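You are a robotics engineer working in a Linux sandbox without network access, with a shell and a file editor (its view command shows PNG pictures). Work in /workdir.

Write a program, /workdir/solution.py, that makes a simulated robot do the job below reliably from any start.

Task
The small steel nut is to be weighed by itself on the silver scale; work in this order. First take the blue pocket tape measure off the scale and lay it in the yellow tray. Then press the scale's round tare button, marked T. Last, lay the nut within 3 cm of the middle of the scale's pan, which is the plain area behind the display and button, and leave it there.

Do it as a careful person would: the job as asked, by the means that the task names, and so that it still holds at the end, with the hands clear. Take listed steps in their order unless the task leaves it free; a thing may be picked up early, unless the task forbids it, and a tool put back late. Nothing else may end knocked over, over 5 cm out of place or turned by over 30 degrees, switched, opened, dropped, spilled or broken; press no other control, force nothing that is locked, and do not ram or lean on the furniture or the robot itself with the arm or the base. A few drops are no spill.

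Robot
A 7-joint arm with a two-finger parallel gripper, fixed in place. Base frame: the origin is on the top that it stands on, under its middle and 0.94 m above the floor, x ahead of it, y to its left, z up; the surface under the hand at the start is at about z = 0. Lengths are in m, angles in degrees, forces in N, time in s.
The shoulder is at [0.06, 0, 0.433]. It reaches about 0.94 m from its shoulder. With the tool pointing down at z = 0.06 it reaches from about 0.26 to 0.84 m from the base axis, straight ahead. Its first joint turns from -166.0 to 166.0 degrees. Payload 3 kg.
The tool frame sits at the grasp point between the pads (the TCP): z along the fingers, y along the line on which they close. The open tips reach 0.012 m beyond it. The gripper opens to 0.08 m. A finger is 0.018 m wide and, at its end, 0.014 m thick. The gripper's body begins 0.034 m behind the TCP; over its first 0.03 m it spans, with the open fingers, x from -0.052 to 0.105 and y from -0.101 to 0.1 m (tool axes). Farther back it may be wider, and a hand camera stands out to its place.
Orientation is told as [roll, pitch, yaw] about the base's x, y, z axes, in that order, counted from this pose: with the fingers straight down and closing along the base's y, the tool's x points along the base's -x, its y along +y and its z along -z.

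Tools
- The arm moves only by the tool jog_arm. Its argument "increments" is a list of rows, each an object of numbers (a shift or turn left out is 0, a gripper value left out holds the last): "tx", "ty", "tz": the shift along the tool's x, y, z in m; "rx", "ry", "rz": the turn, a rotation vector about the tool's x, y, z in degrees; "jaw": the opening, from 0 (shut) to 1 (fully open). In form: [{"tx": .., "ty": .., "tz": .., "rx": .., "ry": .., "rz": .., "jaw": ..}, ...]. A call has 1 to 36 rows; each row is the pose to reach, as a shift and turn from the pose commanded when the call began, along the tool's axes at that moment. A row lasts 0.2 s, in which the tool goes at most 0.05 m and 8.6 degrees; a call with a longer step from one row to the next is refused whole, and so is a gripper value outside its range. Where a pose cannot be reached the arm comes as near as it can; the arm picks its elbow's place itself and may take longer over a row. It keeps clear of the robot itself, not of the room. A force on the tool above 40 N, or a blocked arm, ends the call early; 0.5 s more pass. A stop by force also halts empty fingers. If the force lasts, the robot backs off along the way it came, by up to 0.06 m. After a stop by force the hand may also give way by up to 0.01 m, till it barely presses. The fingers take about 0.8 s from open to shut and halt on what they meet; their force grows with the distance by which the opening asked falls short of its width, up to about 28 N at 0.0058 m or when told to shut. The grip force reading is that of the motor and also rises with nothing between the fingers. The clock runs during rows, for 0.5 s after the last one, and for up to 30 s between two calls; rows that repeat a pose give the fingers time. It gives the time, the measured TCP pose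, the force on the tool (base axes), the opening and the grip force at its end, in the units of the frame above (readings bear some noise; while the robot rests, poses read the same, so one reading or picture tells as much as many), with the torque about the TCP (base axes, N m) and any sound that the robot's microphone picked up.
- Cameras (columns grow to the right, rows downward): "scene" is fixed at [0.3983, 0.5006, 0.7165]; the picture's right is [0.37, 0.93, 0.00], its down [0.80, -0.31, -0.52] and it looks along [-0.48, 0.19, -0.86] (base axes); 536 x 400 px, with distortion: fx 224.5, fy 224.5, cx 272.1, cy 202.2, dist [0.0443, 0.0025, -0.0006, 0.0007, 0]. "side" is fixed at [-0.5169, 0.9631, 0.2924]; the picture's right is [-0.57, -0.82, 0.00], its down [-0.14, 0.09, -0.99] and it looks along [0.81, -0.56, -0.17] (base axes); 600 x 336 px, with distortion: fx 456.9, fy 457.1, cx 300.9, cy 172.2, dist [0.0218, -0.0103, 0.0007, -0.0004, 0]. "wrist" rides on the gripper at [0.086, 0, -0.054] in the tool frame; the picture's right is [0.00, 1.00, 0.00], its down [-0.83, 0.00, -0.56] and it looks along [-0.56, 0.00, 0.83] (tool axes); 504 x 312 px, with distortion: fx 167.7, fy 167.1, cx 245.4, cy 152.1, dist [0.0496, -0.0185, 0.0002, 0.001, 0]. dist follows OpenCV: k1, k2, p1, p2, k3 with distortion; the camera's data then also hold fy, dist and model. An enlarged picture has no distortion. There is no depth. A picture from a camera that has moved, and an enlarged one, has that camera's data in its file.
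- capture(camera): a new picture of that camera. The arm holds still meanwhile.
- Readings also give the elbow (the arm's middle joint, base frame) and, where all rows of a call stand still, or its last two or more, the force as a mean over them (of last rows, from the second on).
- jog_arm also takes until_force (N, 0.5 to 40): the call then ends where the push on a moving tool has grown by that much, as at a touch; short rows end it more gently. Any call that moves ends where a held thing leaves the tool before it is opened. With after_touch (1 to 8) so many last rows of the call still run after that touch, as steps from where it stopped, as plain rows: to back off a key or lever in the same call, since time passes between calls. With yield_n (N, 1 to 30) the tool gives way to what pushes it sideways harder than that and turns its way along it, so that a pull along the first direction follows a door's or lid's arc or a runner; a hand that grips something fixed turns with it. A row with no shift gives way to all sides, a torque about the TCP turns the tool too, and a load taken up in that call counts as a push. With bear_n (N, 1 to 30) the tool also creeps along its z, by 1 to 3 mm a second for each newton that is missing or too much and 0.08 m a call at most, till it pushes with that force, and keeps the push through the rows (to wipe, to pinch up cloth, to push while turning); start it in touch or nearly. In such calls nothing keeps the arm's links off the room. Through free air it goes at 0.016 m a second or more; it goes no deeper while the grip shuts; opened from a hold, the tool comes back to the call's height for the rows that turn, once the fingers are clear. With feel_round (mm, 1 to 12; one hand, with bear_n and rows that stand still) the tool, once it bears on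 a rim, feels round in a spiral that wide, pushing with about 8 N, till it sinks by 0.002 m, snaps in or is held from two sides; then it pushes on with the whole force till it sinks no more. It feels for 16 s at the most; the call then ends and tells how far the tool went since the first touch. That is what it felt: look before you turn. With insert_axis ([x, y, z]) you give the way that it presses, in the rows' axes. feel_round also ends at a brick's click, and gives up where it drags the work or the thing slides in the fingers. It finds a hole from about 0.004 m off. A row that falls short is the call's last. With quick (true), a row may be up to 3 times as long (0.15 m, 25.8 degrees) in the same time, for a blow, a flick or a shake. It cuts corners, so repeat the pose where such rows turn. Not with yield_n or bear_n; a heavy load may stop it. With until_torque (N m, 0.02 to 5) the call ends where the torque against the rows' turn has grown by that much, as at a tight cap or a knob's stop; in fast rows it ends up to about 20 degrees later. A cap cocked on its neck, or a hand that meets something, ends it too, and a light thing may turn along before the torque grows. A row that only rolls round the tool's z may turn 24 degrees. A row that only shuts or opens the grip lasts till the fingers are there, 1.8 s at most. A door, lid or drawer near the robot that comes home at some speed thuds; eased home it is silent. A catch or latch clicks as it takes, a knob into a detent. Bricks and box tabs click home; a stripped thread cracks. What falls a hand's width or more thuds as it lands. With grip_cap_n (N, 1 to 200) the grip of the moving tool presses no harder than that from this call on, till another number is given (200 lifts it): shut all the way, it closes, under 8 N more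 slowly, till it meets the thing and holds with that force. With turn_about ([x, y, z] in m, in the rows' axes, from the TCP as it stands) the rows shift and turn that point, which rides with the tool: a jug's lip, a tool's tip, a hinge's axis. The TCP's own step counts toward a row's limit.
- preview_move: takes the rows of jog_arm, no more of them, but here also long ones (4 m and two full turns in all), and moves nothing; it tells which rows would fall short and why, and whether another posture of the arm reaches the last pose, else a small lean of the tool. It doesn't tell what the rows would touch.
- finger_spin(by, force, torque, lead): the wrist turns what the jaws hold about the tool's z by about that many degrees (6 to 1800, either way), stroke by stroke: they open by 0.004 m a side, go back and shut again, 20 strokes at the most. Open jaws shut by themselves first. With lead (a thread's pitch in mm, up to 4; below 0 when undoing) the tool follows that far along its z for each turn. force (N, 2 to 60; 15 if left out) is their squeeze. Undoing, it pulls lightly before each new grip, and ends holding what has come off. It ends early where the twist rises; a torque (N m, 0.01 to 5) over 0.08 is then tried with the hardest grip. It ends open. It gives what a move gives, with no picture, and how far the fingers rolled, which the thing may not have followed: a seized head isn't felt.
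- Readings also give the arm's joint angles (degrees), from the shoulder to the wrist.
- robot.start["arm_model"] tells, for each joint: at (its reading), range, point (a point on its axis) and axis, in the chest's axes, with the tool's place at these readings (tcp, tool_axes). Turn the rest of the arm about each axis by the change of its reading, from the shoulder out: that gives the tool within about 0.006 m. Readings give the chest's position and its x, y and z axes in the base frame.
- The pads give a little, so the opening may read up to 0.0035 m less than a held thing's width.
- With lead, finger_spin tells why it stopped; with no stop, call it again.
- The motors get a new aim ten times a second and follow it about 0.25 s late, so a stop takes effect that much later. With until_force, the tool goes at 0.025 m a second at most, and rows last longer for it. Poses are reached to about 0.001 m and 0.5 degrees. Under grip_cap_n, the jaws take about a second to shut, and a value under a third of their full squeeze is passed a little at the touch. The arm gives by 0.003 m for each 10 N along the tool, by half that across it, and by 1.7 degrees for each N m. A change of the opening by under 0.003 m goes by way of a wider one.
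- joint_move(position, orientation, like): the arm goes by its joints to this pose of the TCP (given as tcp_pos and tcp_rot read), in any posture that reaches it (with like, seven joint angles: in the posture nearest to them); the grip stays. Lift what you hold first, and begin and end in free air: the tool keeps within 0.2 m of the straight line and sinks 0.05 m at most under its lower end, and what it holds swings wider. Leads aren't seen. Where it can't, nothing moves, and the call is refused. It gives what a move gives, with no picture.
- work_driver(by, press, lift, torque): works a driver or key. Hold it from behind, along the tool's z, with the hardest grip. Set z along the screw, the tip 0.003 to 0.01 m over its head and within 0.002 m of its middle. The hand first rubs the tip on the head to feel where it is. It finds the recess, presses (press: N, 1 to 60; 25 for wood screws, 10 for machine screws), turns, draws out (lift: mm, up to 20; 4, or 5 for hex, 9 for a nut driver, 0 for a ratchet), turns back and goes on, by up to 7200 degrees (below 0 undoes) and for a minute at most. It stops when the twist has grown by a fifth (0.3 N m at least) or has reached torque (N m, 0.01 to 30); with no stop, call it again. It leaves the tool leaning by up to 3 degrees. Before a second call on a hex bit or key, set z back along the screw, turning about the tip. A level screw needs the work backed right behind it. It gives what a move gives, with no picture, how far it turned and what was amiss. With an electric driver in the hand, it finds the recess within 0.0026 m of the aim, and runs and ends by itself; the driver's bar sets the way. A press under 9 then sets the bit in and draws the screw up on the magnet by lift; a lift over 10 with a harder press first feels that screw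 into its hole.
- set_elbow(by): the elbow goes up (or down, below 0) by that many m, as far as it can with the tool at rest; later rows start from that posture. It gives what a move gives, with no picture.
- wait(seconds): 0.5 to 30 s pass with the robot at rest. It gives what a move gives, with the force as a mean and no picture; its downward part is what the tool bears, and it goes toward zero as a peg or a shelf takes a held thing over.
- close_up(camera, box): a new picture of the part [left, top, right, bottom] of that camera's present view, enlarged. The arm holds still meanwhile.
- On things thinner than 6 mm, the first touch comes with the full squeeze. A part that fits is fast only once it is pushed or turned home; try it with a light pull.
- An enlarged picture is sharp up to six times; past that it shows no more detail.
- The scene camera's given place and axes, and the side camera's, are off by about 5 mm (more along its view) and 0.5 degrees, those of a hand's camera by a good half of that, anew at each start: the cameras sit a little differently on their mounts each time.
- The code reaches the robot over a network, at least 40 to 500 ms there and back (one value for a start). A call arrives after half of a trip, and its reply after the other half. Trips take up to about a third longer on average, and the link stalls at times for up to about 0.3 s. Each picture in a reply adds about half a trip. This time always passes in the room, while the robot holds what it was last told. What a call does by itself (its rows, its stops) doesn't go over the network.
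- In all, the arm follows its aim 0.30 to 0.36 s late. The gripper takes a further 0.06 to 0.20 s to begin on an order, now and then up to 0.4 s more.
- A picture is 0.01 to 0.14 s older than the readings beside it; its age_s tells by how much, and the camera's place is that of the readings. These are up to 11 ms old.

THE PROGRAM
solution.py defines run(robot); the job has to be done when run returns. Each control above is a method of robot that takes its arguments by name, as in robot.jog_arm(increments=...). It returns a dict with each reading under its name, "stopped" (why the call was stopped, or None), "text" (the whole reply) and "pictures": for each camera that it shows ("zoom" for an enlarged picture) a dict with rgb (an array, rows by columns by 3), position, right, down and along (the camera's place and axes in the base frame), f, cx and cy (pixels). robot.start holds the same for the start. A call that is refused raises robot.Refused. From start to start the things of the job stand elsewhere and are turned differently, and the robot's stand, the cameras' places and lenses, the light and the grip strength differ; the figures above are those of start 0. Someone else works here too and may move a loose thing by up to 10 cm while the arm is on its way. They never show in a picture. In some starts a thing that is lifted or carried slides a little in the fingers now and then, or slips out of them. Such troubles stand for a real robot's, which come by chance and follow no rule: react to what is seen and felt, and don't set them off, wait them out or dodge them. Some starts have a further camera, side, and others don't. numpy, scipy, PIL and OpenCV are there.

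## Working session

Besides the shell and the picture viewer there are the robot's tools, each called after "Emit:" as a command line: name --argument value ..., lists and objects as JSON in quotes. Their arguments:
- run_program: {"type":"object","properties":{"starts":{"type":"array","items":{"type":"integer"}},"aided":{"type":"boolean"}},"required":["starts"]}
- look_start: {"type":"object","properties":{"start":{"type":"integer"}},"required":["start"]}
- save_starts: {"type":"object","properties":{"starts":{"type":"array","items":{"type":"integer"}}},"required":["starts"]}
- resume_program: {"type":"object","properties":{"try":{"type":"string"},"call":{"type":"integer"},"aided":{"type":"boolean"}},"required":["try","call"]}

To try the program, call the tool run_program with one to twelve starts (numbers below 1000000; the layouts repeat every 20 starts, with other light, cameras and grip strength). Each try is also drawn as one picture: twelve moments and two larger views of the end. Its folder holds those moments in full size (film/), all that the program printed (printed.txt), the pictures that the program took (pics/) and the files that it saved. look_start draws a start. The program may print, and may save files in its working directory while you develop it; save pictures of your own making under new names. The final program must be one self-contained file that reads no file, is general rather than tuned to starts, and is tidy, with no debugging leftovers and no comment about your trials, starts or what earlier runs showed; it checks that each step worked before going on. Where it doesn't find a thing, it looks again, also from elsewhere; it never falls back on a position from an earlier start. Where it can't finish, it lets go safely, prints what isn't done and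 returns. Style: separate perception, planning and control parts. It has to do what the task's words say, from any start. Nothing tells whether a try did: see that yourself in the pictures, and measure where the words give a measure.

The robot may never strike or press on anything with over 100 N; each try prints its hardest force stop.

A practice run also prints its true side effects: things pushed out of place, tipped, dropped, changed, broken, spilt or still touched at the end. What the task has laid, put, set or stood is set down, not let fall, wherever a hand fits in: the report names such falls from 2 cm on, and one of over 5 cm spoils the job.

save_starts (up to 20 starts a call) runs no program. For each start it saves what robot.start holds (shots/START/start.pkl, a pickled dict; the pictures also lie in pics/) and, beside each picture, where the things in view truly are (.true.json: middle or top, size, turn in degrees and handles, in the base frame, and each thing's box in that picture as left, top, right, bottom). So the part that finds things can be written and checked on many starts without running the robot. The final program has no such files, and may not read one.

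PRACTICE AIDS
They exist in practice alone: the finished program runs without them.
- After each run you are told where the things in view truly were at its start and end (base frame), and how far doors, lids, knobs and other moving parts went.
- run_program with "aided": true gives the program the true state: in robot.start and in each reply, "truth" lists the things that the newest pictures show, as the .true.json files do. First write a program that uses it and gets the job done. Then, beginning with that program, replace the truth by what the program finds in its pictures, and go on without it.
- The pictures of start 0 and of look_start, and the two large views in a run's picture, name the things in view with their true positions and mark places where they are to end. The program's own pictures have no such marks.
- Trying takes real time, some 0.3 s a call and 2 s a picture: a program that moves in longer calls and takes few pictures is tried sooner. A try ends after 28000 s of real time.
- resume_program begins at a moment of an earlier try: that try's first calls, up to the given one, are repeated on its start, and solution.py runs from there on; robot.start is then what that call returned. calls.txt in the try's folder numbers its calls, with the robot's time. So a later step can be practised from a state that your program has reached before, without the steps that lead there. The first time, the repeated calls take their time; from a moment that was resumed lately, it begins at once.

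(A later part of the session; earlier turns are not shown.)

View /workdir/runs/026_start1014/film.png

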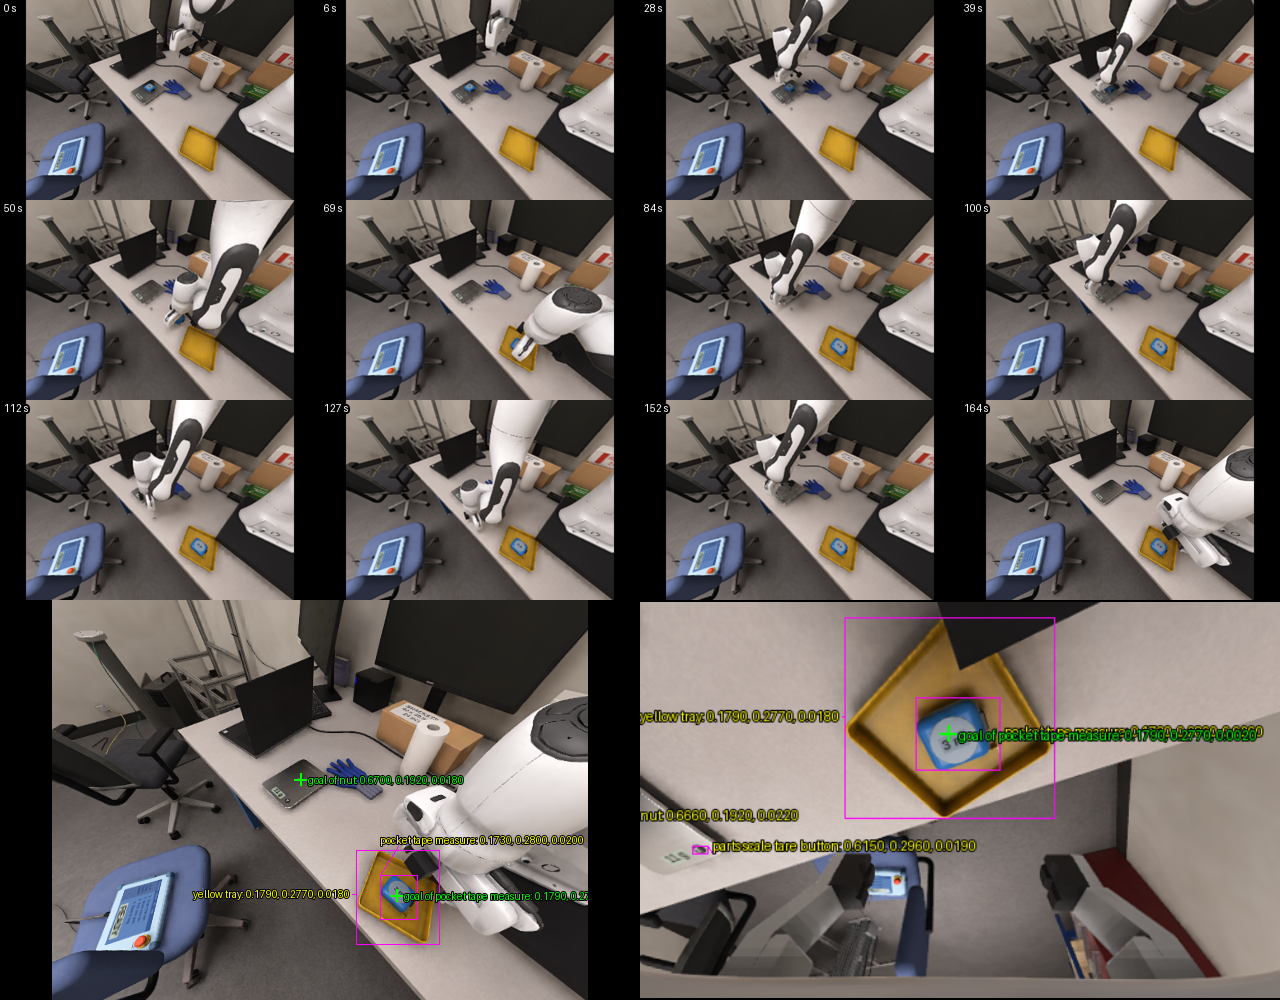

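Emit:
run_program --starts '[1002,1003,1004,1005,1006,1007,1008,1009,1010,1011]' --aided false

```text
start 1002: the program ran to its end; ended at 127 s after 93 calls; force stops 0; side effects: none; picture: runs/027_start1002/film.png
truly, at the start (base frame, m): pocket tape measure middle [0.441, 0.643, 0.034], turned -135.0 degrees; yellow to test tray top [0.156, 0.557, 0.002], turned 130.0 degrees; parts scale tare button middle [0.331, 0.68, 0.019], slid to -0.0 (shut 0.0, open 0.002); nut middle [0.269, 0.622, 0.004], turned -135.0 degrees; parts scale pan top [0.444, 0.645, 0.018], turned -135.0 degrees; paper towel roll middle [0.481, 0.204, 0.105], turned -135.0 degrees; long cardboard box middle [0.647, 0.138, 0.068], turned -143.0 degrees; laptop power supply middle [0.361, 0.021, 0.014], turned -135.0 degrees; laptop lead middle [0.664, 0.322, 0.005]; pack of surface wipes middle [0.385, -0.145, 0.027], turned -131.0 degrees; work glove middle [0.449, 0.43, 0.011]; right monitor screen middle [0.811, 0.093, 0.402], turned to 2.9 degrees (shut -4.0, open 14.0); fuse carton middle [0.53, -0.247, 0.208], turned -140.0 degrees; right monitor middle [0.826, 0.073, 0.172], turned -142.0 degrees
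truly, at the end (base frame, m): pocket tape measure middle [0.15, 0.553, 0.02], turned -135.0 degrees; yellow to test tray top [0.156, 0.557, 0.002], turned 130.0 degrees; parts scale tare button middle [0.331, 0.68, 0.019], slid to -0.0 (shut 0.0, open 0.002); nut middle [0.442, 0.645, 0.022], turned -121.0 degrees; parts scale pan top [0.444, 0.645, 0.018], turned -135.0 degrees; yellow tray middle [0.156, 0.557, 0.018], turned 130.0 degrees; parts scale middle [0.431, 0.658, 0.009], turned -135.0 degrees; work glove middle [0.449, 0.43, 0.011]
truly, parts that move: parts scale tare button slides from 0 (shut) to 2 (open) mm: -0 at the start, -0 to 2 on the way, -0 at the end; right monitor screen turns from -4 (shut) to 14 (open) degrees: 2.9 at the start, 2.9 to 2.9 on the way, 2.9 at the end; laptop lid turns from 0 (shut) to 125 (open) degrees: 96 at the start, 96 to 96 on the way, 96 at the end
Done: the tape measure is in the tray, the scale is tared, and the nut lies on its pan.

start 1003: the program ran to its end; ended at 148 s after 105 calls; force stops 0; side effects: none; picture: runs/027_start1003/film.png
truly, at the start (base frame, m): pocket tape measure middle [0.405, 0.608, 0.034], turned -135.0 degrees; yellow to test tray top [0.159, 0.292, 0.002], turned 79.0 degrees; parts scale tare button middle [0.296, 0.644, 0.019], slid to -0.0 (shut 0.0, open 0.002); nut middle [0.233, 0.587, 0.004], turned -135.0 degrees; parts scale pan top [0.408, 0.61, 0.018], turned -135.0 degrees; paper towel roll middle [0.445, 0.169, 0.105], turned -135.0 degrees; long cardboard box middle [0.612, 0.103, 0.068], turned -143.0 degrees; laptop lead middle [0.628, 0.286, 0.005]; work glove middle [0.414, 0.395, 0.011]; right monitor screen middle [0.776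, 0.057, 0.402], turned to 2.9 degrees (shut -4.0, open 14.0); laptop power supply middle [0.325, -0.014, 0.014], turned -135.0 degrees; right monitor middle [0.79, 0.038, 0.172], turned -142.0 degrees; yellow tray middle [0.159, 0.292, 0.018], turned 79.0 degrees
truly, at the end (base frame, m): pocket tape measure middle [0.163, 0.292, 0.02], turned -166.0 degrees; yellow to test tray top [0.159, 0.292, 0.002], turned 79.0 degrees; parts scale tare button middle [0.296, 0.644, 0.019], slid to -0.0 (shut 0.0, open 0.002); nut middle [0.411, 0.609, 0.022], turned -120.0 degrees; parts scale pan top [0.408, 0.61, 0.018], turned -135.0 degrees; yellow tray middle [0.159, 0.292, 0.018], turned 79.0 degrees; paper towel roll middle [0.445, 0.169, 0.105], turned -135.0 degrees; work glove middle [0.414, 0.395, 0.011]; laptop power supply middle [0.325, -0.014, 0.014], turned -135.0 degrees; parts scale middle [0.396, 0.623, 0.009], turned -135.0 degrees
truly, parts that move: parts scale tare button slides from 0 (shut) to 2 (open) mm: -0 at the start, -0 to 2 on the way, -0 at the end; right monitor screen turns from -4 (shut) to 14 (open) degrees: 2.9 at the start, 2.9 to 2.9 on the way, 2.9 at the end; laptop lid turns from 0 (shut) to 125 (open) degrees: 96 at the start, 96 to 96 on the way, 96 at the end
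Done: the tape measure is in the tray, the scale is tared, and the nut lies on its pan.

start 1004: the program ran to its end; ended at 143 s after 104 calls; force stops 0; side effects: none; picture: runs/027_start1004/film.png
truly, at the start (base frame, m): pocket tape measure middle [0.406, 0.608, 0.034], turned -135.0 degrees; yellow to test tray top [0.035, 0.397, 0.002], turned 98.0 degrees; parts scale tare button middle [0.296, 0.644, 0.019], slid to -0.0 (shut 0.0, open 0.002); nut middle [0.233, 0.587, 0.004], turned -135.0 degrees; parts scale pan top [0.409, 0.61, 0.018], turned -135.0 degrees; paper towel roll middle [0.445, 0.169, 0.105], turned -135.0 degrees; work glove middle [0.414, 0.395, 0.011]; parts scale middle [0.396, 0.622, 0.009], turned -135.0 degrees; laptop lead middle [0.628, 0.286, 0.005]; long cardboard box middle [0.612, 0.103, 0.068], turned -143.0 degrees; pull-out desk tray middle [0.397, 0.537, -0.099], slid to 0.0 (shut 0.0, open 0.25); yellow tray middle [0.035, 0.397, 0.018], turned 98.0 degrees; laptop power supply middle [0.325, -0.014, 0.014], turned -135.0 degrees
truly, at the end (base frame, m): pocket tape measure middle [0.026, 0.388, 0.02], turned -135.0 degrees; yellow to test tray top [0.035, 0.397, 0.002], turned 98.0 degrees; parts scale tare button middle [0.296, 0.644, 0.019], slid to -0.0 (shut 0.0, open 0.002); nut middle [0.408, 0.606, 0.022], turned -120.0 degrees; parts scale pan top [0.409, 0.61, 0.018], turned -135.0 degrees; yellow tray middle [0.035, 0.397, 0.018], turned 98.0 degrees; work glove middle [0.414, 0.395, 0.011]
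truly, parts that move: parts scale tare button slides from 0 (shut) to 2 (open) mm: -0 at the start, -0 to 2 on the way, -0 at the end; pull-out desk tray slides from 0 (shut) to 250 (open) mm: 0 at the start, 0 to 0 on the way, 0 at the end; laptop lid turns from 0 (shut) to 125 (open) degrees: 96 at the start, 96 to 96 on the way, 96 at the end
Done: the tape measure is in the tray, the scale is tared, and the nut lies on its pan.

start 1005: the program ran to its end; ended at 160 s after 122 calls; force stops 0; side effects: none; picture: runs/027_start1005/film.png
truly, at the start (base frame, m): pocket tape measure middle [0.405, 0.608, 0.034], turned -135.0 degrees; yellow to test tray top [0.107, 0.419, 0.002], turned -23.0 degrees; parts scale tare button middle [0.296, 0.644, 0.019], slid to -0.0 (shut 0.0, open 0.002); nut middle [0.233, 0.587, 0.004], turned -135.0 degrees; parts scale pan top [0.408, 0.61, 0.018], turned -135.0 degrees; yellow tray middle [0.107, 0.419, 0.018], turned -23.0 degrees; work glove middle [0.414, 0.395, 0.011]; paper towel roll middle [0.445, 0.169, 0.105], turned -135.0 degrees; parts scale middle [0.396, 0.622, 0.009], turned -135.0 degrees
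truly, at the end (base frame, m): pocket tape measure middle [0.105, 0.415, 0.02], turned -135.0 degrees; yellow to test tray top [0.107, 0.419, 0.002], turned -23.0 degrees; parts scale tare button middle [0.296, 0.644, 0.019], slid to -0.0 (shut 0.0, open 0.002); nut middle [0.413, 0.611, 0.022], turned 121.0 degrees; parts scale pan top [0.408, 0.61, 0.018], turned -135.0 degrees; yellow tray middle [0.107, 0.419, 0.018], turned -23.0 degrees; work glove middle [0.414, 0.395, 0.011]; parts scale middle [0.396, 0.623, 0.009], turned -135.0 degrees; paper towel roll middle [0.445, 0.169, 0.105], turned -135.0 degrees
truly, parts that move: parts scale tare button slides from 0 (shut) to 2 (open) mm: -0 at the start, -0 to 2 on the way, -0 at the end; laptop lid turns from 0 (shut) to 125 (open) degrees: 96 at the start, 96 to 96 on the way, 96 at the end
Done: the tape measure is in the tray, the scale is tared, and the nut lies on its pan.

start 1006: the program ran to its end; ended at 476 s after 290 calls; force stops 0; side effects: none; picture: runs/027_start1006/film.png
truly, at the start (base frame, m): pocket tape measure middle [0.405, 0.679, 0.034], turned -135.0 degrees; yellow to test tray top [0.036, 0.459, 0.002], turned -21.0 degrees; parts scale tare button middle [0.296, 0.715, 0.019], slid to -0.0 (shut 0.0, open 0.002); nut middle [0.233, 0.658, 0.004], turned -135.0 degrees; parts scale pan top [0.408, 0.68, 0.018], turned -135.0 degrees; yellow tray middle [0.036, 0.459, 0.018], turned -21.0 degrees
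truly, at the end (base frame, m): pocket tape measure middle [0.022, 0.444, 0.02], turned -132.0 degrees; yellow to test tray top [0.036, 0.459, 0.002], turned -21.0 degrees; parts scale tare button middle [0.296, 0.715, 0.019], slid to -0.0 (shut 0.0, open 0.002); nut middle [0.408, 0.678, 0.022], turned -178.0 degrees; parts scale pan top [0.408, 0.68, 0.018], turned -135.0 degrees; yellow tray middle [0.036, 0.459, 0.018], turned -21.0 degrees; work glove middle [0.414, 0.465, 0.011]
truly, parts that move: parts scale tare button slides from 0 (shut) to 2 (open) mm: -0 at the start, -0 to 2 on the way, -0 at the end; laptop lid turns from 0 (shut) to 125 (open) degrees: 96 at the start, 96 to 96 on the way, 96 at the end
Trying again to lay the tape measure in the tray: the tape measure could not be set down in the tray.
Trying again to lay the tape measure in the tray: the tape measure could not be set down in the tray.
Trying again to lay the tape measure in the tray: the tape measure slipped out of the fingers.
Trying again to lay the tape measure in the tray: the tape measure could not be set down in the tray.
Done: the tape measure is in the tray, the scale is tared, and the nut lies on its pan.

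start 1007: the program ran to its end; ended at 201 s after 125 calls; force stops 0; side effects: none; picture: runs/027_start1007/film.png
truly, at the start (base frame, m): pocket tape measure middle [0.335, 0.608, 0.034], turned -135.0 degrees; yellow to test tray top [-0.006, 0.352, 0.002], turned -34.0 degrees; parts scale tare button middle [0.225, 0.644, 0.019], slid to -0.0 (shut 0.0, open 0.002); nut middle [0.163, 0.587, 0.004], turned -135.0 degrees; parts scale pan top [0.338, 0.61, 0.018], turned -135.0 degrees; work glove middle [0.343, 0.395, 0.011]; paper towel roll middle [0.375, 0.169, 0.105], turned -135.0 degrees; parts scale middle [0.325, 0.622, 0.009], turned -135.0 degrees; laptop lead middle [0.558, 0.286, 0.005]; yellow tray middle [-0.006, 0.352, 0.018], turned -34.0 degrees; long cardboard box middle [0.541, 0.103, 0.068], turned -143.0 degrees; laptop lid middle [0.604, 0.687, 0.159], turned to 96.0 degrees (shut 0.0, open 125.0)
truly, at the end (base frame, m): pocket tape measure middle [-0.011, 0.349, 0.02], turned -135.0 degrees; yellow to test tray top [-0.006, 0.352, 0.002], turned -34.0 degrees; parts scale tare button middle [0.225, 0.644, 0.019], slid to -0.0 (shut 0.0, open 0.002); nut middle [0.336, 0.611, 0.022], turned -174.0 degrees; parts scale pan top [0.338, 0.61, 0.018], turned -135.0 degrees; yellow tray middle [-0.006, 0.352, 0.018], turned -34.0 degrees; work glove middle [0.343, 0.395, 0.011]; paper towel roll middle [0.375, 0.169, 0.105], turned -135.0 degrees
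truly, parts that move: parts scale tare button slides from 0 (shut) to 2 (open) mm: -0 at the start, -0 to 2 on the way, -0 at the end; laptop lid turns from 0 (shut) to 125 (open) degrees: 96 at the start, 96 to 96 on the way, 96 at the end
Trying again to lay the nut on the middle of the pan: the nut slipped out of the fingers.
Done: the tape measure is in the tray, the scale is tared, and the nut lies on its pan.

start 1008: the program ran to its end; ended at 159 s after 105 calls; force stops 0; side effects: none; picture: runs/027_start1008/film.png
truly, at the start (base frame, m): pocket tape measure middle [0.37, 0.714, 0.034], turned -135.0 degrees; yellow to test tray top [0.163, 0.348, 0.002], turned -114.0 degrees; parts scale tare button middle [0.261, 0.75, 0.019], slid to -0.0 (shut 0.0, open 0.002); nut middle [0.198, 0.693, 0.004], turned -135.0 degrees; parts scale pan top [0.373, 0.716, 0.018], turned -135.0 degrees; yellow tray middle [0.163, 0.348, 0.018], turned -114.0 degrees; work glove middle [0.378, 0.501, 0.011]; paper towel roll middle [0.41, 0.275, 0.105], turned -135.0 degrees
truly, at the end (base frame, m): pocket tape measure middle [0.152, 0.336, 0.02], turned -135.0 degrees; yellow to test tray top [0.163, 0.348, 0.002], turned -114.0 degrees; parts scale tare button middle [0.261, 0.75, 0.019], slid to -0.0 (shut 0.0, open 0.002); nut middle [0.371, 0.712, 0.022], turned -175.0 degrees; parts scale pan top [0.373, 0.716, 0.018], turned -135.0 degrees; yellow tray middle [0.163, 0.348, 0.018], turned -114.0 degrees; paper towel roll middle [0.41, 0.275, 0.105], turned -135.0 degrees; work glove middle [0.378, 0.501, 0.011]; laptop power supply middle [0.29, 0.092, 0.014], turned -135.0 degrees
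truly, parts that move: parts scale tare button slides from 0 (shut) to 2 (open) mm: -0 at the start, -0 to 2 on the way, -0 at the end; laptop lid turns from 0 (shut) to 125 (open) degrees: 96 at the start, 96 to 96 on the way, 96 at the end
Done: the tape measure is in the tray, the scale is tared, and the nut lies on its pan.

start 1009: the program ran to its end; ended at 150 s after 118 calls; force stops 0; side effects: none; picture: runs/027_start1009/film.png
truly, at the start (base frame, m): pocket tape measure middle [0.405, 0.679, 0.034], turned -135.0 degrees; yellow to test tray top [0.115, 0.482, 0.002], turned 160.0 degrees; parts scale tare button middle [0.296, 0.715, 0.019], slid to -0.0 (shut 0.0, open 0.002); nut middle [0.233, 0.658, 0.004], turned -135.0 degrees; parts scale pan top [0.408, 0.68, 0.018], turned -135.0 degrees; paper towel roll middle [0.445, 0.24, 0.105], turned -135.0 degrees; work glove middle [0.414, 0.465, 0.011]; long cardboard box middle [0.612, 0.173, 0.068], turned -143.0 degrees; laptop power supply middle [0.325, 0.057, 0.014], turned -135.0 degrees; laptop lead middle [0.628, 0.357, 0.005]; yellow tray middle [0.115, 0.482, 0.018], turned 160.0 degrees; parts scale middle [0.396, 0.693, 0.009], turned -135.0 degrees
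truly, at the end (base frame, m): pocket tape measure middle [0.11, 0.478, 0.02], turned -135.0 degrees; yellow to test tray top [0.115, 0.481, 0.002], turned 160.0 degrees; parts scale tare button middle [0.296, 0.715, 0.019], slid to -0.0 (shut 0.0, open 0.002); nut middle [0.408, 0.679, 0.022], turned -118.0 degrees; parts scale pan top [0.408, 0.68, 0.018], turned -135.0 degrees; yellow tray middle [0.115, 0.481, 0.018], turned 160.0 degrees; work glove middle [0.414, 0.465, 0.011]; parts scale middle [0.396, 0.693, 0.009], turned -135.0 degrees; paper towel roll middle [0.445, 0.24, 0.105], turned -135.0 degrees
truly, parts that move: parts scale tare button slides from 0 (shut) to 2 (open) mm: -0 at the start, -0 to 2 on the way, -0 at the end; right monitor screen turns from -4 (shut) to 14 (open) degrees: 2.9 at the start, 2.9 to 2.9 on the way, 2.9 at the end; laptop lid turns from 0 (shut) to 125 (open) degrees: 96 at the start, 96 to 96 on the way, 96 at the end
Trying again to lay the tape measure in the tray: the tape measure slipped out of the fingers.
Done: the tape measure is in the tray, the scale is tared, and the nut lies on its pan.

start 1010: the program ran to its end; ended at 131 s after 94 calls; force stops 0; side effects: none; picture: runs/027_start1010/film.png
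truly, at the start (base frame, m): pocket tape measure middle [0.405, 0.608, 0.034], turned -135.0 degrees; yellow to test tray top [0.019, 0.366, 0.002], turned -153.0 degrees; parts scale tare button middle [0.296, 0.644, 0.019], slid to -0.0 (shut 0.0, open 0.002); nut middle [0.233, 0.587, 0.004], turned -135.0 degrees; parts scale pan top [0.408, 0.61, 0.018], turned -135.0 degrees; yellow tray middle [0.019, 0.366, 0.018], turned -153.0 degrees; work glove middle [0.414, 0.395, 0.011]; parts scale middle [0.396, 0.622, 0.009], turned -135.0 degrees
truly, at the end (base frame, m): pocket tape measure middle [0.015, 0.364, 0.02], turned -135.0 degrees; yellow to test tray top [0.019, 0.366, 0.002], turned -153.0 degrees; parts scale tare button middle [0.296, 0.644, 0.019], slid to -0.0 (shut 0.0, open 0.002); nut middle [0.411, 0.61, 0.022], turned -120.0 degrees; parts scale pan top [0.408, 0.61, 0.018], turned -135.0 degrees; yellow tray middle [0.019, 0.366, 0.018], turned -153.0 degrees; work glove middle [0.414, 0.395, 0.011]
truly, parts that move: parts scale tare button slides from 0 (shut) to 2 (open) mm: -0 at the start, -0 to 2 on the way, -0 at the end; laptop lid turns from 0 (shut) to 125 (open) degrees: 96 at the start, 96 to 96 on the way, 96 at the end
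Done: the tape measure is in the tray, the scale is tared, and the nut lies on its pan.

start 1011: the program ran to its end; ended at 182 s after 107 calls; force stops 0; side effects: none; picture: runs/027_start1011/film.png
truly, at the start (base frame, m): pocket tape measure middle [0.717, 0.193, 0.034], turned 180.0 degrees; yellow to test tray top [0.214, 0.297, 0.002], turned -26.0 degrees; parts scale tare button middle [0.665, 0.296, 0.019], slid to -0.0 (shut 0.0, open 0.002); nut middle [0.58, 0.3, 0.004], turned 180.0 degrees; parts scale pan top [0.72, 0.192, 0.018], turned 180.0 degrees; paper towel roll middle [0.434, -0.146, 0.105], turned 180.0 degrees; work glove middle [0.572, 0.036, 0.011]; laptop lead middle [0.646, -0.192, 0.005]; long cardboard box middle [0.505, -0.31, 0.068], turned 172.0 degrees; parts scale middle [0.72, 0.21, 0.009], turned 180.0 degrees; laptop power supply middle [0.22, -0.19, 0.014], turned 180.0 degrees
truly, at the end (base frame, m): pocket tape measure middle [0.207, 0.297, 0.02], turned -180.0 degrees; yellow to test tray top [0.214, 0.297, 0.002], turned -26.0 degrees; parts scale tare button middle [0.665, 0.296, 0.019], slid to -0.0 (shut 0.0, open 0.002); nut middle [0.721, 0.193, 0.022], turned -163.0 degrees; parts scale pan top [0.72, 0.192, 0.018], turned 180.0 degrees; yellow tray middle [0.214, 0.297, 0.018], turned -26.0 degrees
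truly, parts that move: parts scale tare button slides from 0 (shut) to 2 (open) mm: -0 at the start, -0 to 2 on the way, -0 at the end; laptop lid turns from 0 (shut) to 125 (open) degrees: 96 at the start, 96 to 96 on the way, 96 at the end
Done: the tape measure is in the tray, the scale is tared, and the nut lies on its pan.
```

View /workdir/runs/027_start1006/film.png

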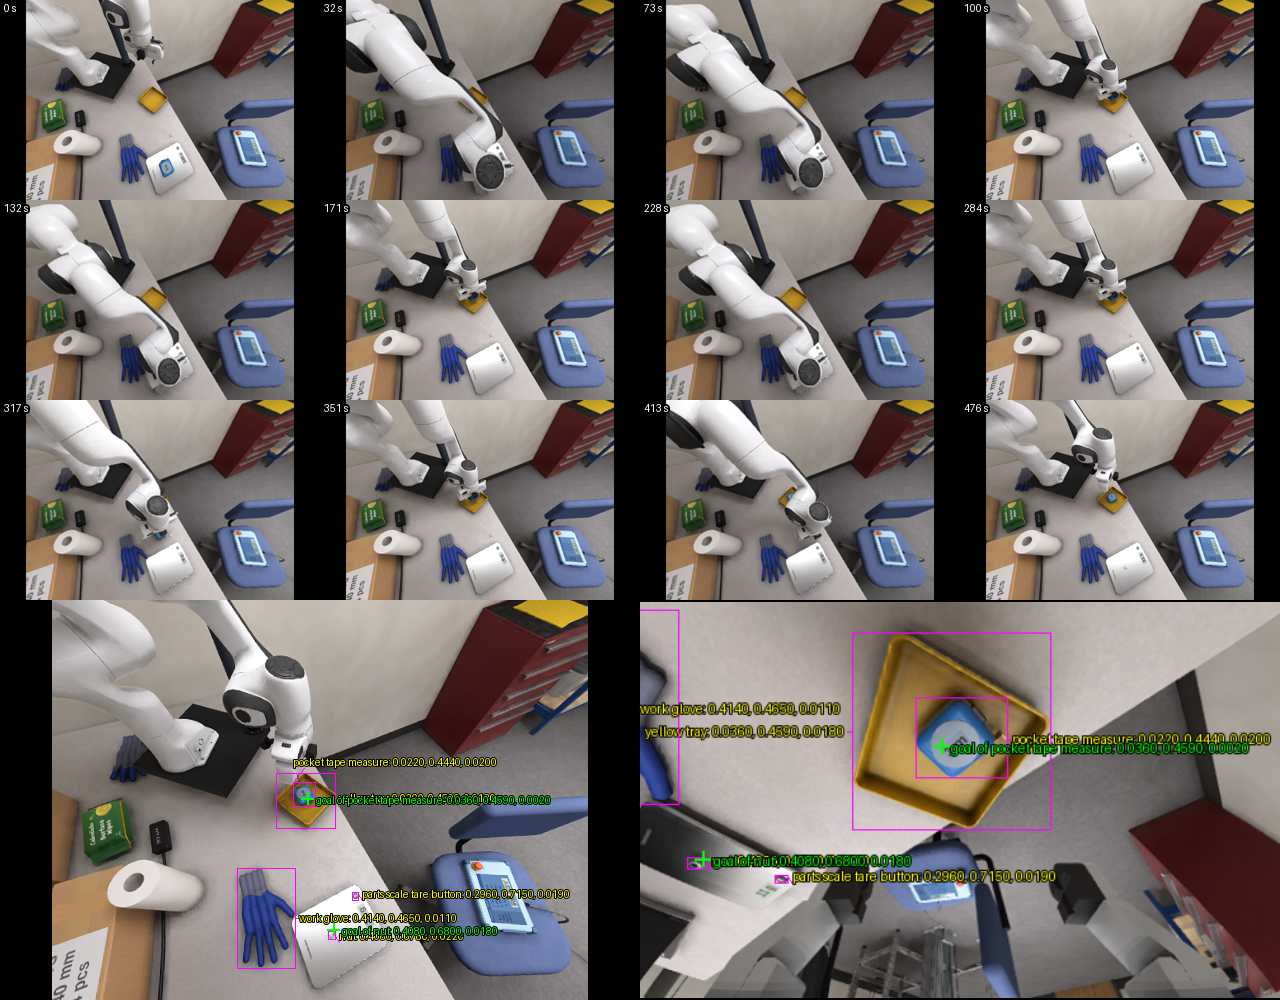

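```bash
cd /workdir && cat runs/027_start1006/printed.txt; cut -c1-220 runs/027_start1006/calls.txt | head -150; ls runs/027_start1006/pics | wc -l
```

```text
Trying again to lay the tape measure in the tray: the tape measure could not be set down in the tray.
Trying again to lay the tape measure in the tray: the tape measure could not be set down in the tray.
Trying again to lay the tape measure in the tray: the tape measure slipped out of the fingers.
Trying again to lay the tape measure in the tray: the tape measure could not be set down in the tray.
Done: the tape measure is in the tray, the scale is tared, and the nut lies on its pan.
1 0.2 s capture
2 1.3 s close_up
3 3.9 s jog_arm
4 7.2 s joint_move
5 8.5 s jog_arm
6 8.9 s capture
7 9.8 s close_up
8 11.7 s jog_arm
9 12.1 s capture
10 12.9 s close_up
11 13.6 s close_up
12 15.5 s jog_arm
13 15.9 s capture
14 17.0 s close_up
15 17.9 s close_up
16 22.4 s jog_arm
17 22.8 s close_up
18 26.3 s jog_arm
19 26.7 s close_up
20 31.1 s jog_arm
21 31.5 s close_up
22 34.8 s jog_arm
23 35.2 s close_up
24 37.2 s jog_arm
25 37.6 s close_up
26 40.8 s jog_arm
27 41.1 s close_up
28 45.3 s jog_arm
29 45.8 s close_up
30 49.1 s jog_arm
31 49.5 s close_up
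32 51.6 s jog_arm
33 52.0 s close_up
34 55.4 s jog_arm
35 55.8 s close_up
36 60.2 s jog_arm
37 60.6 s close_up
38 62.2 s jog_arm
39 65.0 s jog_arm
40 65.4 s close_up
41 66.2 s capture
42 67.0 s preview_move
43 69.4 s jog_arm
44 69.8 s close_up
45 72.6 s jog_arm
46 73.0 s close_up
47 78.8 s jog_arm
48 80.9 s jog_arm
49 81.3 s capture
50 82.2 s preview_move
51 82.6 s capture
52 89.2 s jog_arm
53 89.7 s capture
54 90.4 s preview_move
55 95.0 s jog_arm
56 95.4 s capture
57 96.2 s capture
58 97.2 s preview_move
59 99.0 s jog_arm
60 99.4 s capture
61 100.2 s capture
62 101.2 s preview_move
63 103.0 s jog_arm
64 103.4 s capture
65 104.1 s capture
66 105.2 s preview_move
67 107.0 s jog_arm
68 107.4 s capture
69 108.2 s capture
70 109.1 s preview_move
71 110.9 s jog_arm
72 111.3 s capture
73 112.1 s capture
74 113.1 s preview_move
75 114.9 s jog_arm
76 115.3 s capture
77 116.0 s capture
78 124.8 s jog_arm
79 127.1 s jog_arm
80 130.6 s jog_arm
81 132.1 s jog_arm
82 134.5 s jog_arm
83 136.3 s jog_arm
84 137.6 s jog_arm
85 140.0 s jog_arm
86 140.4 s close_up
87 141.2 s capture
88 142.0 s preview_move
89 144.4 s jog_arm
90 144.8 s close_up
91 147.6 s jog_arm
92 148.0 s close_up
93 153.7 s jog_arm
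94 156.0 s jog_arm
95 156.4 s capture
96 157.4 s preview_move
97 157.8 s capture
98 164.4 s jog_arm
99 164.8 s capture
100 165.5 s preview_move
101 170.1 s jog_arm
102 170.5 s capture
103 171.3 s capture
104 172.3 s preview_move
105 174.1 s jog_arm
106 174.5 s capture
107 175.2 s capture
108 176.2 s preview_move
109 178.1 s jog_arm
110 178.4 s capture
111 179.2 s capture
112 180.0 s preview_move
113 181.9 s jog_arm
114 182.3 s capture
115 183.0 s capture
116 184.0 s preview_move
117 185.8 s jog_arm
118 186.2 s capture
119 187.0 s capture
120 187.8 s preview_move
121 189.7 s jog_arm
122 190.2 s capture
123 190.8 s capture
124 199.7 s jog_arm
125 201.9 s jog_arm
126 205.3 s jog_arm
127 206.8 s jog_arm
128 209.2 s jog_arm
129 211.1 s jog_arm
130 212.3 s jog_arm
131 214.7 s jog_arm
132 215.1 s close_up
133 215.9 s capture
134 216.6 s preview_move
135 218.9 s jog_arm
136 219.2 s close_up
137 222.0 s jog_arm
138 222.4 s close_up
139 228.2 s jog_arm
140 230.5 s jog_arm
141 230.8 s capture
142 231.8 s preview_move
143 232.2 s capture
144 238.2 s jog_arm
145 240.4 s jog_arm
146 242.5 s jog_arm
147 243.7 s jog_arm
148 246.3 s jog_arm
149 246.7 s close_up
150 249.5 s jog_arm
248
```

```bash
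cd /workdir && wc -l dev/src/* && cat dev/src/e_job.py
```

```text
  136 dev/src/a_head.py
  403 dev/src/b_perc.py
  266 dev/src/c_plan.py
  146 dev/src/d_ctrl.py
  388 dev/src/e_job.py
   46 dev/src/z_dev.py
   21 dev/src/z_stress.py
 1406 total

# --------------------------------------------------------------------- the job

ATTEMPTS = 8
CARRY_STEP = 0.012
TAPE, TRAY, SCALE, NUT = "tape measure", "tray", "scale", "nut"
HOVER_HEIGHT = {TAPE: 0.122, TRAY: 0.16, SCALE: 0.125, NUT: 0.09}
CLOSE_UP_SPAN = {TAPE: 0.12, TRAY: 0.3, SCALE: 0.12, NUT: 0.06}
GRIPPED_WIDTH = {TAPE: (0.025, 0.079), NUT: (0.006, 0.021)}


class Scout:
    """Finds things, moving the hand camera where needed, and remembers where it last saw them."""

    def __init__(self, robot, arm):
        self.arm = arm
        self.cameras = Cameras(robot, arm)
        self.seen = {}
        self.focus = arm.pose.position

    def blocks(self, *without):
        makers = {SCALE: lambda pose: [scale_block(pose), button_block(pose)], TRAY: tray_walls,
                  TAPE: lambda pose: [tape_block(pose)]}
        return [block for name, make in makers.items() if name in self.seen and name not in without
                for block in make(self.seen[name])]

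    def floors(self):
        makers = {SCALE: scale_block, TRAY: tray_floor}
        return [make(self.seen[name]) for name, make in makers.items() if name in self.seen]

    def floor_under(self, point):
        return max([floor.top for floor in self.floors() if floor.beside(point) < 0], default=0.0)

    def place_of(self, name):
        """The point to look at for a thing seen before."""
        pose = self.seen[name]
        return pose.to_base(BUTTON_MIDDLE * 0.6) if name == SCALE else pose.position

    def guesses(self, name, view):
        if name == NUT:
            return rough_nuts(view, self.focus)
        if name == TAPE:
            return rough_tapes(view)
        pose = (measure_tray if name == TRAY else measure_scale)(view)
        return [pose.position] if pose else []

    def measure(self, name, camera, near):
        """Measure a thing in a close-up of a place, and remember it; None if it is not there."""
        view = self.cameras.look_closely(camera, near, CLOSE_UP_SPAN[name])
        if name in (TAPE, NUT):
            pose = (measure_tape if name == TAPE else measure_nut)(view, near, self.floors())
        else:
            pose = (measure_tray if name == TRAY else measure_scale)(view)
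        if pose:
            self.seen[name] = pose
        return pose

    def glance(self, camera="wrist"):
        """Note the scale and the tray if one picture shows them; returns that picture.

        Only the hand camera's view of the tray is exact; else it counts where a thing is new or has moved.
        """
        view = self.cameras.look(camera)
        for name, pose in ((SCALE, measure_scale(view)), (TRAY, measure_tray(view))):
            if pose and ((name, camera) == (TRAY, "wrist") or name not in self.seen
                         or apart(pose.position, self.seen[name].position) > 0.025):
                self.seen[name] = pose
        return view

    def spot(self, name, camera, thoroughly=False):
        """Look for a thing from where the arm is; thoroughly means in enlarged parts round the focus too."""
        places = at_height(self.focus, 0) + np.vstack([np.zeros(3), ring(6, 0.25)]) if thoroughly else []
        views = chain([self.glance(camera)], (self.cameras.look_closely(camera, place, 0.3) for place in places))
        return any(self.measure(name, camera, place) for view in views for place in self.guesses(name, view)[:3])

    def search(self, name):
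        """Look for a thing with both cameras, from one lookout after another."""
        if name in self.seen:
            self.focus = self.seen.pop(name).position
        for swing, gaze in ((0, 0), (25, 60), (25, 0), (0, -50), (-25, 0), (0, 130)):
            with suppress(Mishap):
                self.arm.move(route(self.arm.pose, lookout(self.focus, swing, gaze)))
            if any(self.spot(name, camera, thoroughly=name in (SCALE, NUT)) for camera in ("wrist", "scene")):
                return
        raise GiveUp(f"the {name} is nowhere to be seen")

    def hover(self, name, yaw):
        """Hold the hand over a thing, or as near to that as the arm gets."""
        place = self.place_of(name)
        height = HOVER_HEIGHT[name] + (self.floor_under(place) if name == NUT else 0.0)
        pose = hand(at_radius(at_height(place, height), 0, EASY_REACH), yaw)
        self.arm.move(route(self.arm.pose, pose), tolerance=0.1)

    def locate(self, name, yaw=None):
        """Measure a thing from close above till two looks agree, so that it is known to lie still.

        Where it does not show from one side, the others are tried, and then it is searched for.
        """
        sides = []
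        for _ in range(14):
            if name not in self.seen:
                self.search(name)
            sides = sides or [0, 60, -60, 120]
            before = self.place_of(name)
            self.hover(name, (azimuth(before) if yaw is None else yaw) + sides[0])
            if self.measure(name, "wrist", before):
                if apart(self.place_of(name), before) < 0.003:
                    self.focus = before
                    return self.seen[name]
            elif not self.spot(name, "wrist"):
                del sides[0]
                if not sides:
                    self.search(name)
        raise GiveUp(f"the {name} cannot be measured")

    def still_there(self, name):
        """Whether a look from where the hand is shows a thing at its known place."""
        known, place = self.seen[name], self.place_of(name)
        there = self.measure(name, "wrist", place) and apart(self.place_of(name), place) < 0.006
        self.seen[name] = known
        return there

    def calibrate(self):
        """Find the error of the hand camera's mount: seen from three sides, the tape must lie at one place."""
        for _ in range(3):
            facing = azimuth(self.locate(TAPE).position)
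            looks = [(self.arm.pose.axes, self.seen[TAPE])]
            for side in (40, -40):
                self.hover(TAPE, facing + side)
                looks.append((self.arm.pose.axes, self.measure(TAPE, "wrist", self.place_of(TAPE))))
            if all(tape for _, tape in looks):
                error, spread = mount_error([axes for axes, _ in looks], [tape.position for _, tape in looks])
                if spread < 0.001 and np.linalg.norm(error) < 0.012:
                    self.cameras.mount_error = error
                    self.seen[TAPE] = self.seen[TAPE].shifted(self.arm.pose.axes @ error)
                    return


class Job:
    """The three steps, each repeated till a look shows that it has worked."""

    def __init__(self, robot):
        self.arm = Arm(robot)
        self.scout = Scout(robot, self.arm)
        self.hold = None
        self.tried = []  # the poses worked in since the last grip that held
        self.steps = [("lay the tape measure in the tray", self.tape_into_tray),
                      ("press the tare button", self.press_tare),
                      ("lay the nut on the middle of the pan", self.nut_onto_pan),
                      ("check that the tape measure is still in the tray", self.tape_into_tray)]

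    def work(self):
        self.get_ready()
        while self.steps:
            name, step = self.steps[0]
            for _ in range(ATTEMPTS):
                try:
                    if step():
                        break
                except Mishap as mishap:
                    print(f"Trying again to {name}: {mishap}.")
                    self.let_go()
            else:
                raise GiveUp("too many attempts")
            self.steps.pop(0)

    def get_ready(self):
        """Bring the arm to a lookout over the work, find the things, and calibrate the hand camera."""
        arm, scout = self.arm, self.scout
        if scout.spot(TAPE, "scene"):
            scout.focus = scout.place_of(TAPE)
        arm.unfold(lookout(scout.focus))
        arm.set_gap(JAW_SPAN)
        if not scout.spot(TAPE, "wrist"):
            scout.search(TAPE)
        scout.focus = scout.place_of(TAPE)
        for name in (SCALE, NUT, TRAY):
            if name not in scout.seen:
                scout.search(name)
        with suppress(Mishap):
            scout.calibrate()

    def first_feasible(self, poses, way_to, what):
        for pose in poses:
            if self.arm.can_pass([*way_to(pose), pose]):
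                return pose
        raise Mishap(f"there is no way to {what}")

    def approach(self, name, plan, height):
        """Choose a pose to work on a thing in, and stand above it; the thing is checked from that side."""
        arm, scout = self.arm, self.scout
        for _ in range(4):
            before = scout.seen[name]
            pose = self.first_feasible(untried_first(plan(before), self.tried),
                                       lambda end: route(arm.pose, end.shifted(height * UP)), f"reach the {name}")
            now = scout.locate(name, hand_yaw(pose))
            if apart(now.position, before.position) < 0.005 and abs(wrap(now.yaw - before.yaw, 30)) < 8:
                pose = pose.shifted(at_height(now.position - before.position, 0))
                arm.move([pose.at_height(arm.pose.position[2]), pose.shifted(height * UP)], step=0.015)
                if scout.still_there(name):
                    return pose
                if apart(scout.locate(name, hand_yaw(pose)).position, now.position) < 0.003:
                    arm.move([pose.at_height(arm.pose.position[2]), pose.shifted(height * UP)], step=0.015)
                    return pose
        raise Mishap(f"the {name} keeps moving")

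    def grip(self, name, grasp, bottom):
        """Go down to a grasp and shut the fingers; at the nut they feel for what it lies on first."""
        arm, (least, most) = self.arm, GRIPPED_WIDTH[name]
        self.tried.append(grasp)
        if arm.lower(grasp, beyond=0.003 if name == NUT else 0.0, force=3 if name == NUT else 5):
            if arm.pose.position[2] > grasp.position[2] + 0.004:
                raise Mishap("the fingers met something on the way down")
            arm.move([arm.pose.shifted(0.001 * UP)])
        arm.set_gap(0)
        if not least < arm.gap < most:
            raise Mishap(f"the fingers did not shut on the {name} as they should")
        self.hold, self.tried = Hold(name, arm.pose, self.scout.seen[name], bottom), []

    def check_hold(self):
        """If the held thing is gone, it will be looked for under the hand first."""
        hold = self.hold
        if self.arm.gap < GRIPPED_WIDTH[hold.name][0]:
            self.hold = None
            self.scout.seen[hold.name] = hold.carried(self.arm.pose).at_height(hold.thing.position[2])
            raise Mishap(f"the {hold.name} slipped out of the fingers")

    def carry(self, waypoints):
        try:
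            self.arm.move(waypoints, step=CARRY_STEP)
        finally:
            self.check_hold()

    def set_down(self, pose, gap):
        """Lower the held thing till it rests where it should, open the fingers and draw back."""
        touched = self.arm.lower(pose, beyond=0.008, force=3)
        self.check_hold()
        if not touched or self.arm.pose.position[2] > pose.position[2] + 0.016:
            self.arm.rise(pose.position[2] + 0.03)
            return False
        self.arm.set_gap(max(gap, self.arm.gap + 0.01))
        self.hold = None
        self.arm.rise(TRAVEL_HEIGHT)
        return True

    def let_go(self):
        """Leave the hand empty, open and clear; what it holds is put back where it was taken from."""
        arm = self.arm
        if self.hold:
            with suppress(Mishap):
                self.carry(carry_route(arm.pose, self.hold.hand, max(arm.pose.position[2], self.hold.hand.position[2])))
        if self.hold:
            arm.lower(arm.pose.at_height(self.hold.height_for(0.0)), beyond=0.005, force=3)
        if arm.gap > 0.005:
            arm.set_gap(arm.gap + 0.012)
        self.hold = None
        arm.rise(TRAVEL_HEIGHT)
        arm.set_gap(JAW_SPAN)

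    def tape_into_tray(self):
        """Returns True if the tape measure lies in the tray; otherwise takes it there."""
        arm, scout = self.arm, self.scout
        arm.set_gap(JAW_SPAN)
        tape = scout.locate(TAPE)
        scout.glance()
        if lies_in(tape, scout.seen[TRAY]):
            return True
        floor = scout.floor_under(tape.position)
        try:
            grasp = self.approach(TAPE, lambda pose: tape_grasps(pose, floor, scout.blocks(TAPE)), 0.036)
            self.grip(TAPE, grasp, bottom=scout.seen[TAPE].to_base(TAPE_CASE)[:, 2].min())
        except Mishap:
            if is_propped(tape):
                self.push_tape_flat()
            raise
        scout.glance("scene")
        self.carry_tape_to_rim()
        self.set_tape_in_tray()
        return False

    def push_tape_flat(self):
        """Push a propped-up tape measure that the fingers could not take, so that it comes to lie flat."""
        arm = self.arm
        self.let_go()
        if is_propped(tape := self.scout.locate(TAPE)):
            start, end = push_off_prop(tape, self.scout.blocks(TAPE))
            arm.set_gap(0)
            arm.move([*route(arm.pose, start)[:-1], start.shifted(0.03 * UP)])
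            if not arm.lower(start, beyond=0.0, force=3):
                arm.follow(straight_path(start, end, 0.004), until_force=5)

    def way_into_tray(self):
        """The pose that sets the held tape measure down in the tray, and waypoints to above that."""
        start, height = self.arm.pose, self.hold.height_for(TRAY_RIM + 0.01)
        placing = self.first_feasible(tape_placings(self.hold, self.scout.seen[TRAY], start),
                                      lambda end: carry_route(start, end, height), "reach into the tray")
        return placing, carry_route(start, placing, height)

    def carry_tape_to_rim(self):
        """Carry the tape measure up to the tray, and allow for how far it has slid down in the fingers by then."""
        def sag():
            return measure_sag(self.scout.cameras.look("wrist"), self.hold.carried(self.arm.pose))

        _, way = self.way_into_tray()
        if outside := short_of_tray(path_through(self.arm.pose, way, CARRY_STEP), self.scout.seen[TRAY]):
            before = sag()
            self.carry(outside)
            after = sag()
            if None not in (before, after) and after - before > 0.003:
                self.hold = self.hold.sagged(after - before)

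    def set_tape_in_tray(self):
        """Set the held tape measure down, once a look from above shows the tray where it was."""
        scout = self.scout
        for _ in range(6):
            tray = scout.seen[TRAY]
            placing, way = self.way_into_tray()
            self.carry(way)
            if not (now := measure_tray(scout.cameras.look("wrist"), tray)):
                scout.glance("scene")
                continue
            scout.seen[TRAY] = now
            if apart(now.position, tray.position) < 0.003 and abs(wrap(now.yaw - tray.yaw, 90)) < 3:
                scout.seen[TAPE] = self.hold.carried(placing)
                if self.set_down(placing, TAPE_RELEASE_GAP):
                    return
        raise Mishap("the tape measure could not be set down in the tray")

    def display_shows_zero(self):
        scale = self.scout.locate(SCALE)
        return display_glyphs(self.scout.cameras.look_closely("wrist", scale.position, 0.07), scale) == 2

    def press_tare(self):
        """Returns True once the button has clicked and the display shows zero."""
        arm, scout = self.arm, self.scout
        scout.locate(SCALE)
        touch = self.approach(SCALE, button_touches, 0.03)
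        arm.set_gap(0)
        arm.move([touch.shifted(0.01 * UP), touch.shifted(0.002 * UP)], step=0.004)
        if not arm.press(force=4):
            raise Mishap("the button did not click")
        self.let_go()
        return self.display_shows_zero()

    def nut_onto_pan(self):
        """Returns True if the nut lies on the middle of the pan; otherwise takes it there."""
        arm, scout = self.arm, self.scout
        arm.set_gap(JAW_SPAN)
        nut = scout.locate(NUT)
        floor = scout.floor_under(nut.position)
        if floor == SCALE_TOP and apart(nut.position, scout.locate(SCALE).to_base(PAN_MIDDLE)) < 0.02:
            return True
        grasp = self.approach(NUT, lambda pose: nut_grasps(pose, floor, scout.blocks()), 0.025)
        arm.set_gap(NUT_GAP)
        self.grip(NUT, grasp, bottom=floor)
        if apart((clear := drawn_clear(self.hold, scout.blocks())).position, arm.pose.position) > 0.001:
            self.carry([clear])
        self.take_nut_to_pan()
        return False

    def take_nut_to_pan(self):
        """Carry the held nut low over the scale, and set it down if the scale is still where it was."""
        arm, scout = self.arm, self.scout
        for _ in range(4):
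            scale = scout.seen[SCALE]
            highest = highest_between(arm.pose.position, scale.to_base(PAN_MIDDLE), scout.blocks())
            height = self.hold.height_for(highest + 0.011)
            placing = self.first_feasible(nut_placings(self.hold, scale),
                                          lambda end: carry_route(arm.pose, end, height), "reach the pan")
            self.carry(carry_route(arm.pose, placing, height))
            scout.glance()
            if scout.seen[SCALE] is scale:
                scout.seen[NUT] = self.hold.carried(placing)
                if self.set_down(placing, NUT_GAP):
                    return
        raise Mishap("the nut could not be set down on the pan")


def run(robot):
    job = Job(robot)
    try:
        job.work()
        print("Done: the tape measure is in the tray, the scale is tared, and the nut lies on its pan.")
    except Exception as reason:  # whatever it is, the hand has to end empty and clear
        print(f"Stopped: {reason}. Not done: {'; '.join(name for name, _ in job.steps)}.")
    with suppress(robot.Refused):
        job.let_go()
        job.arm.rise(0.2)
```

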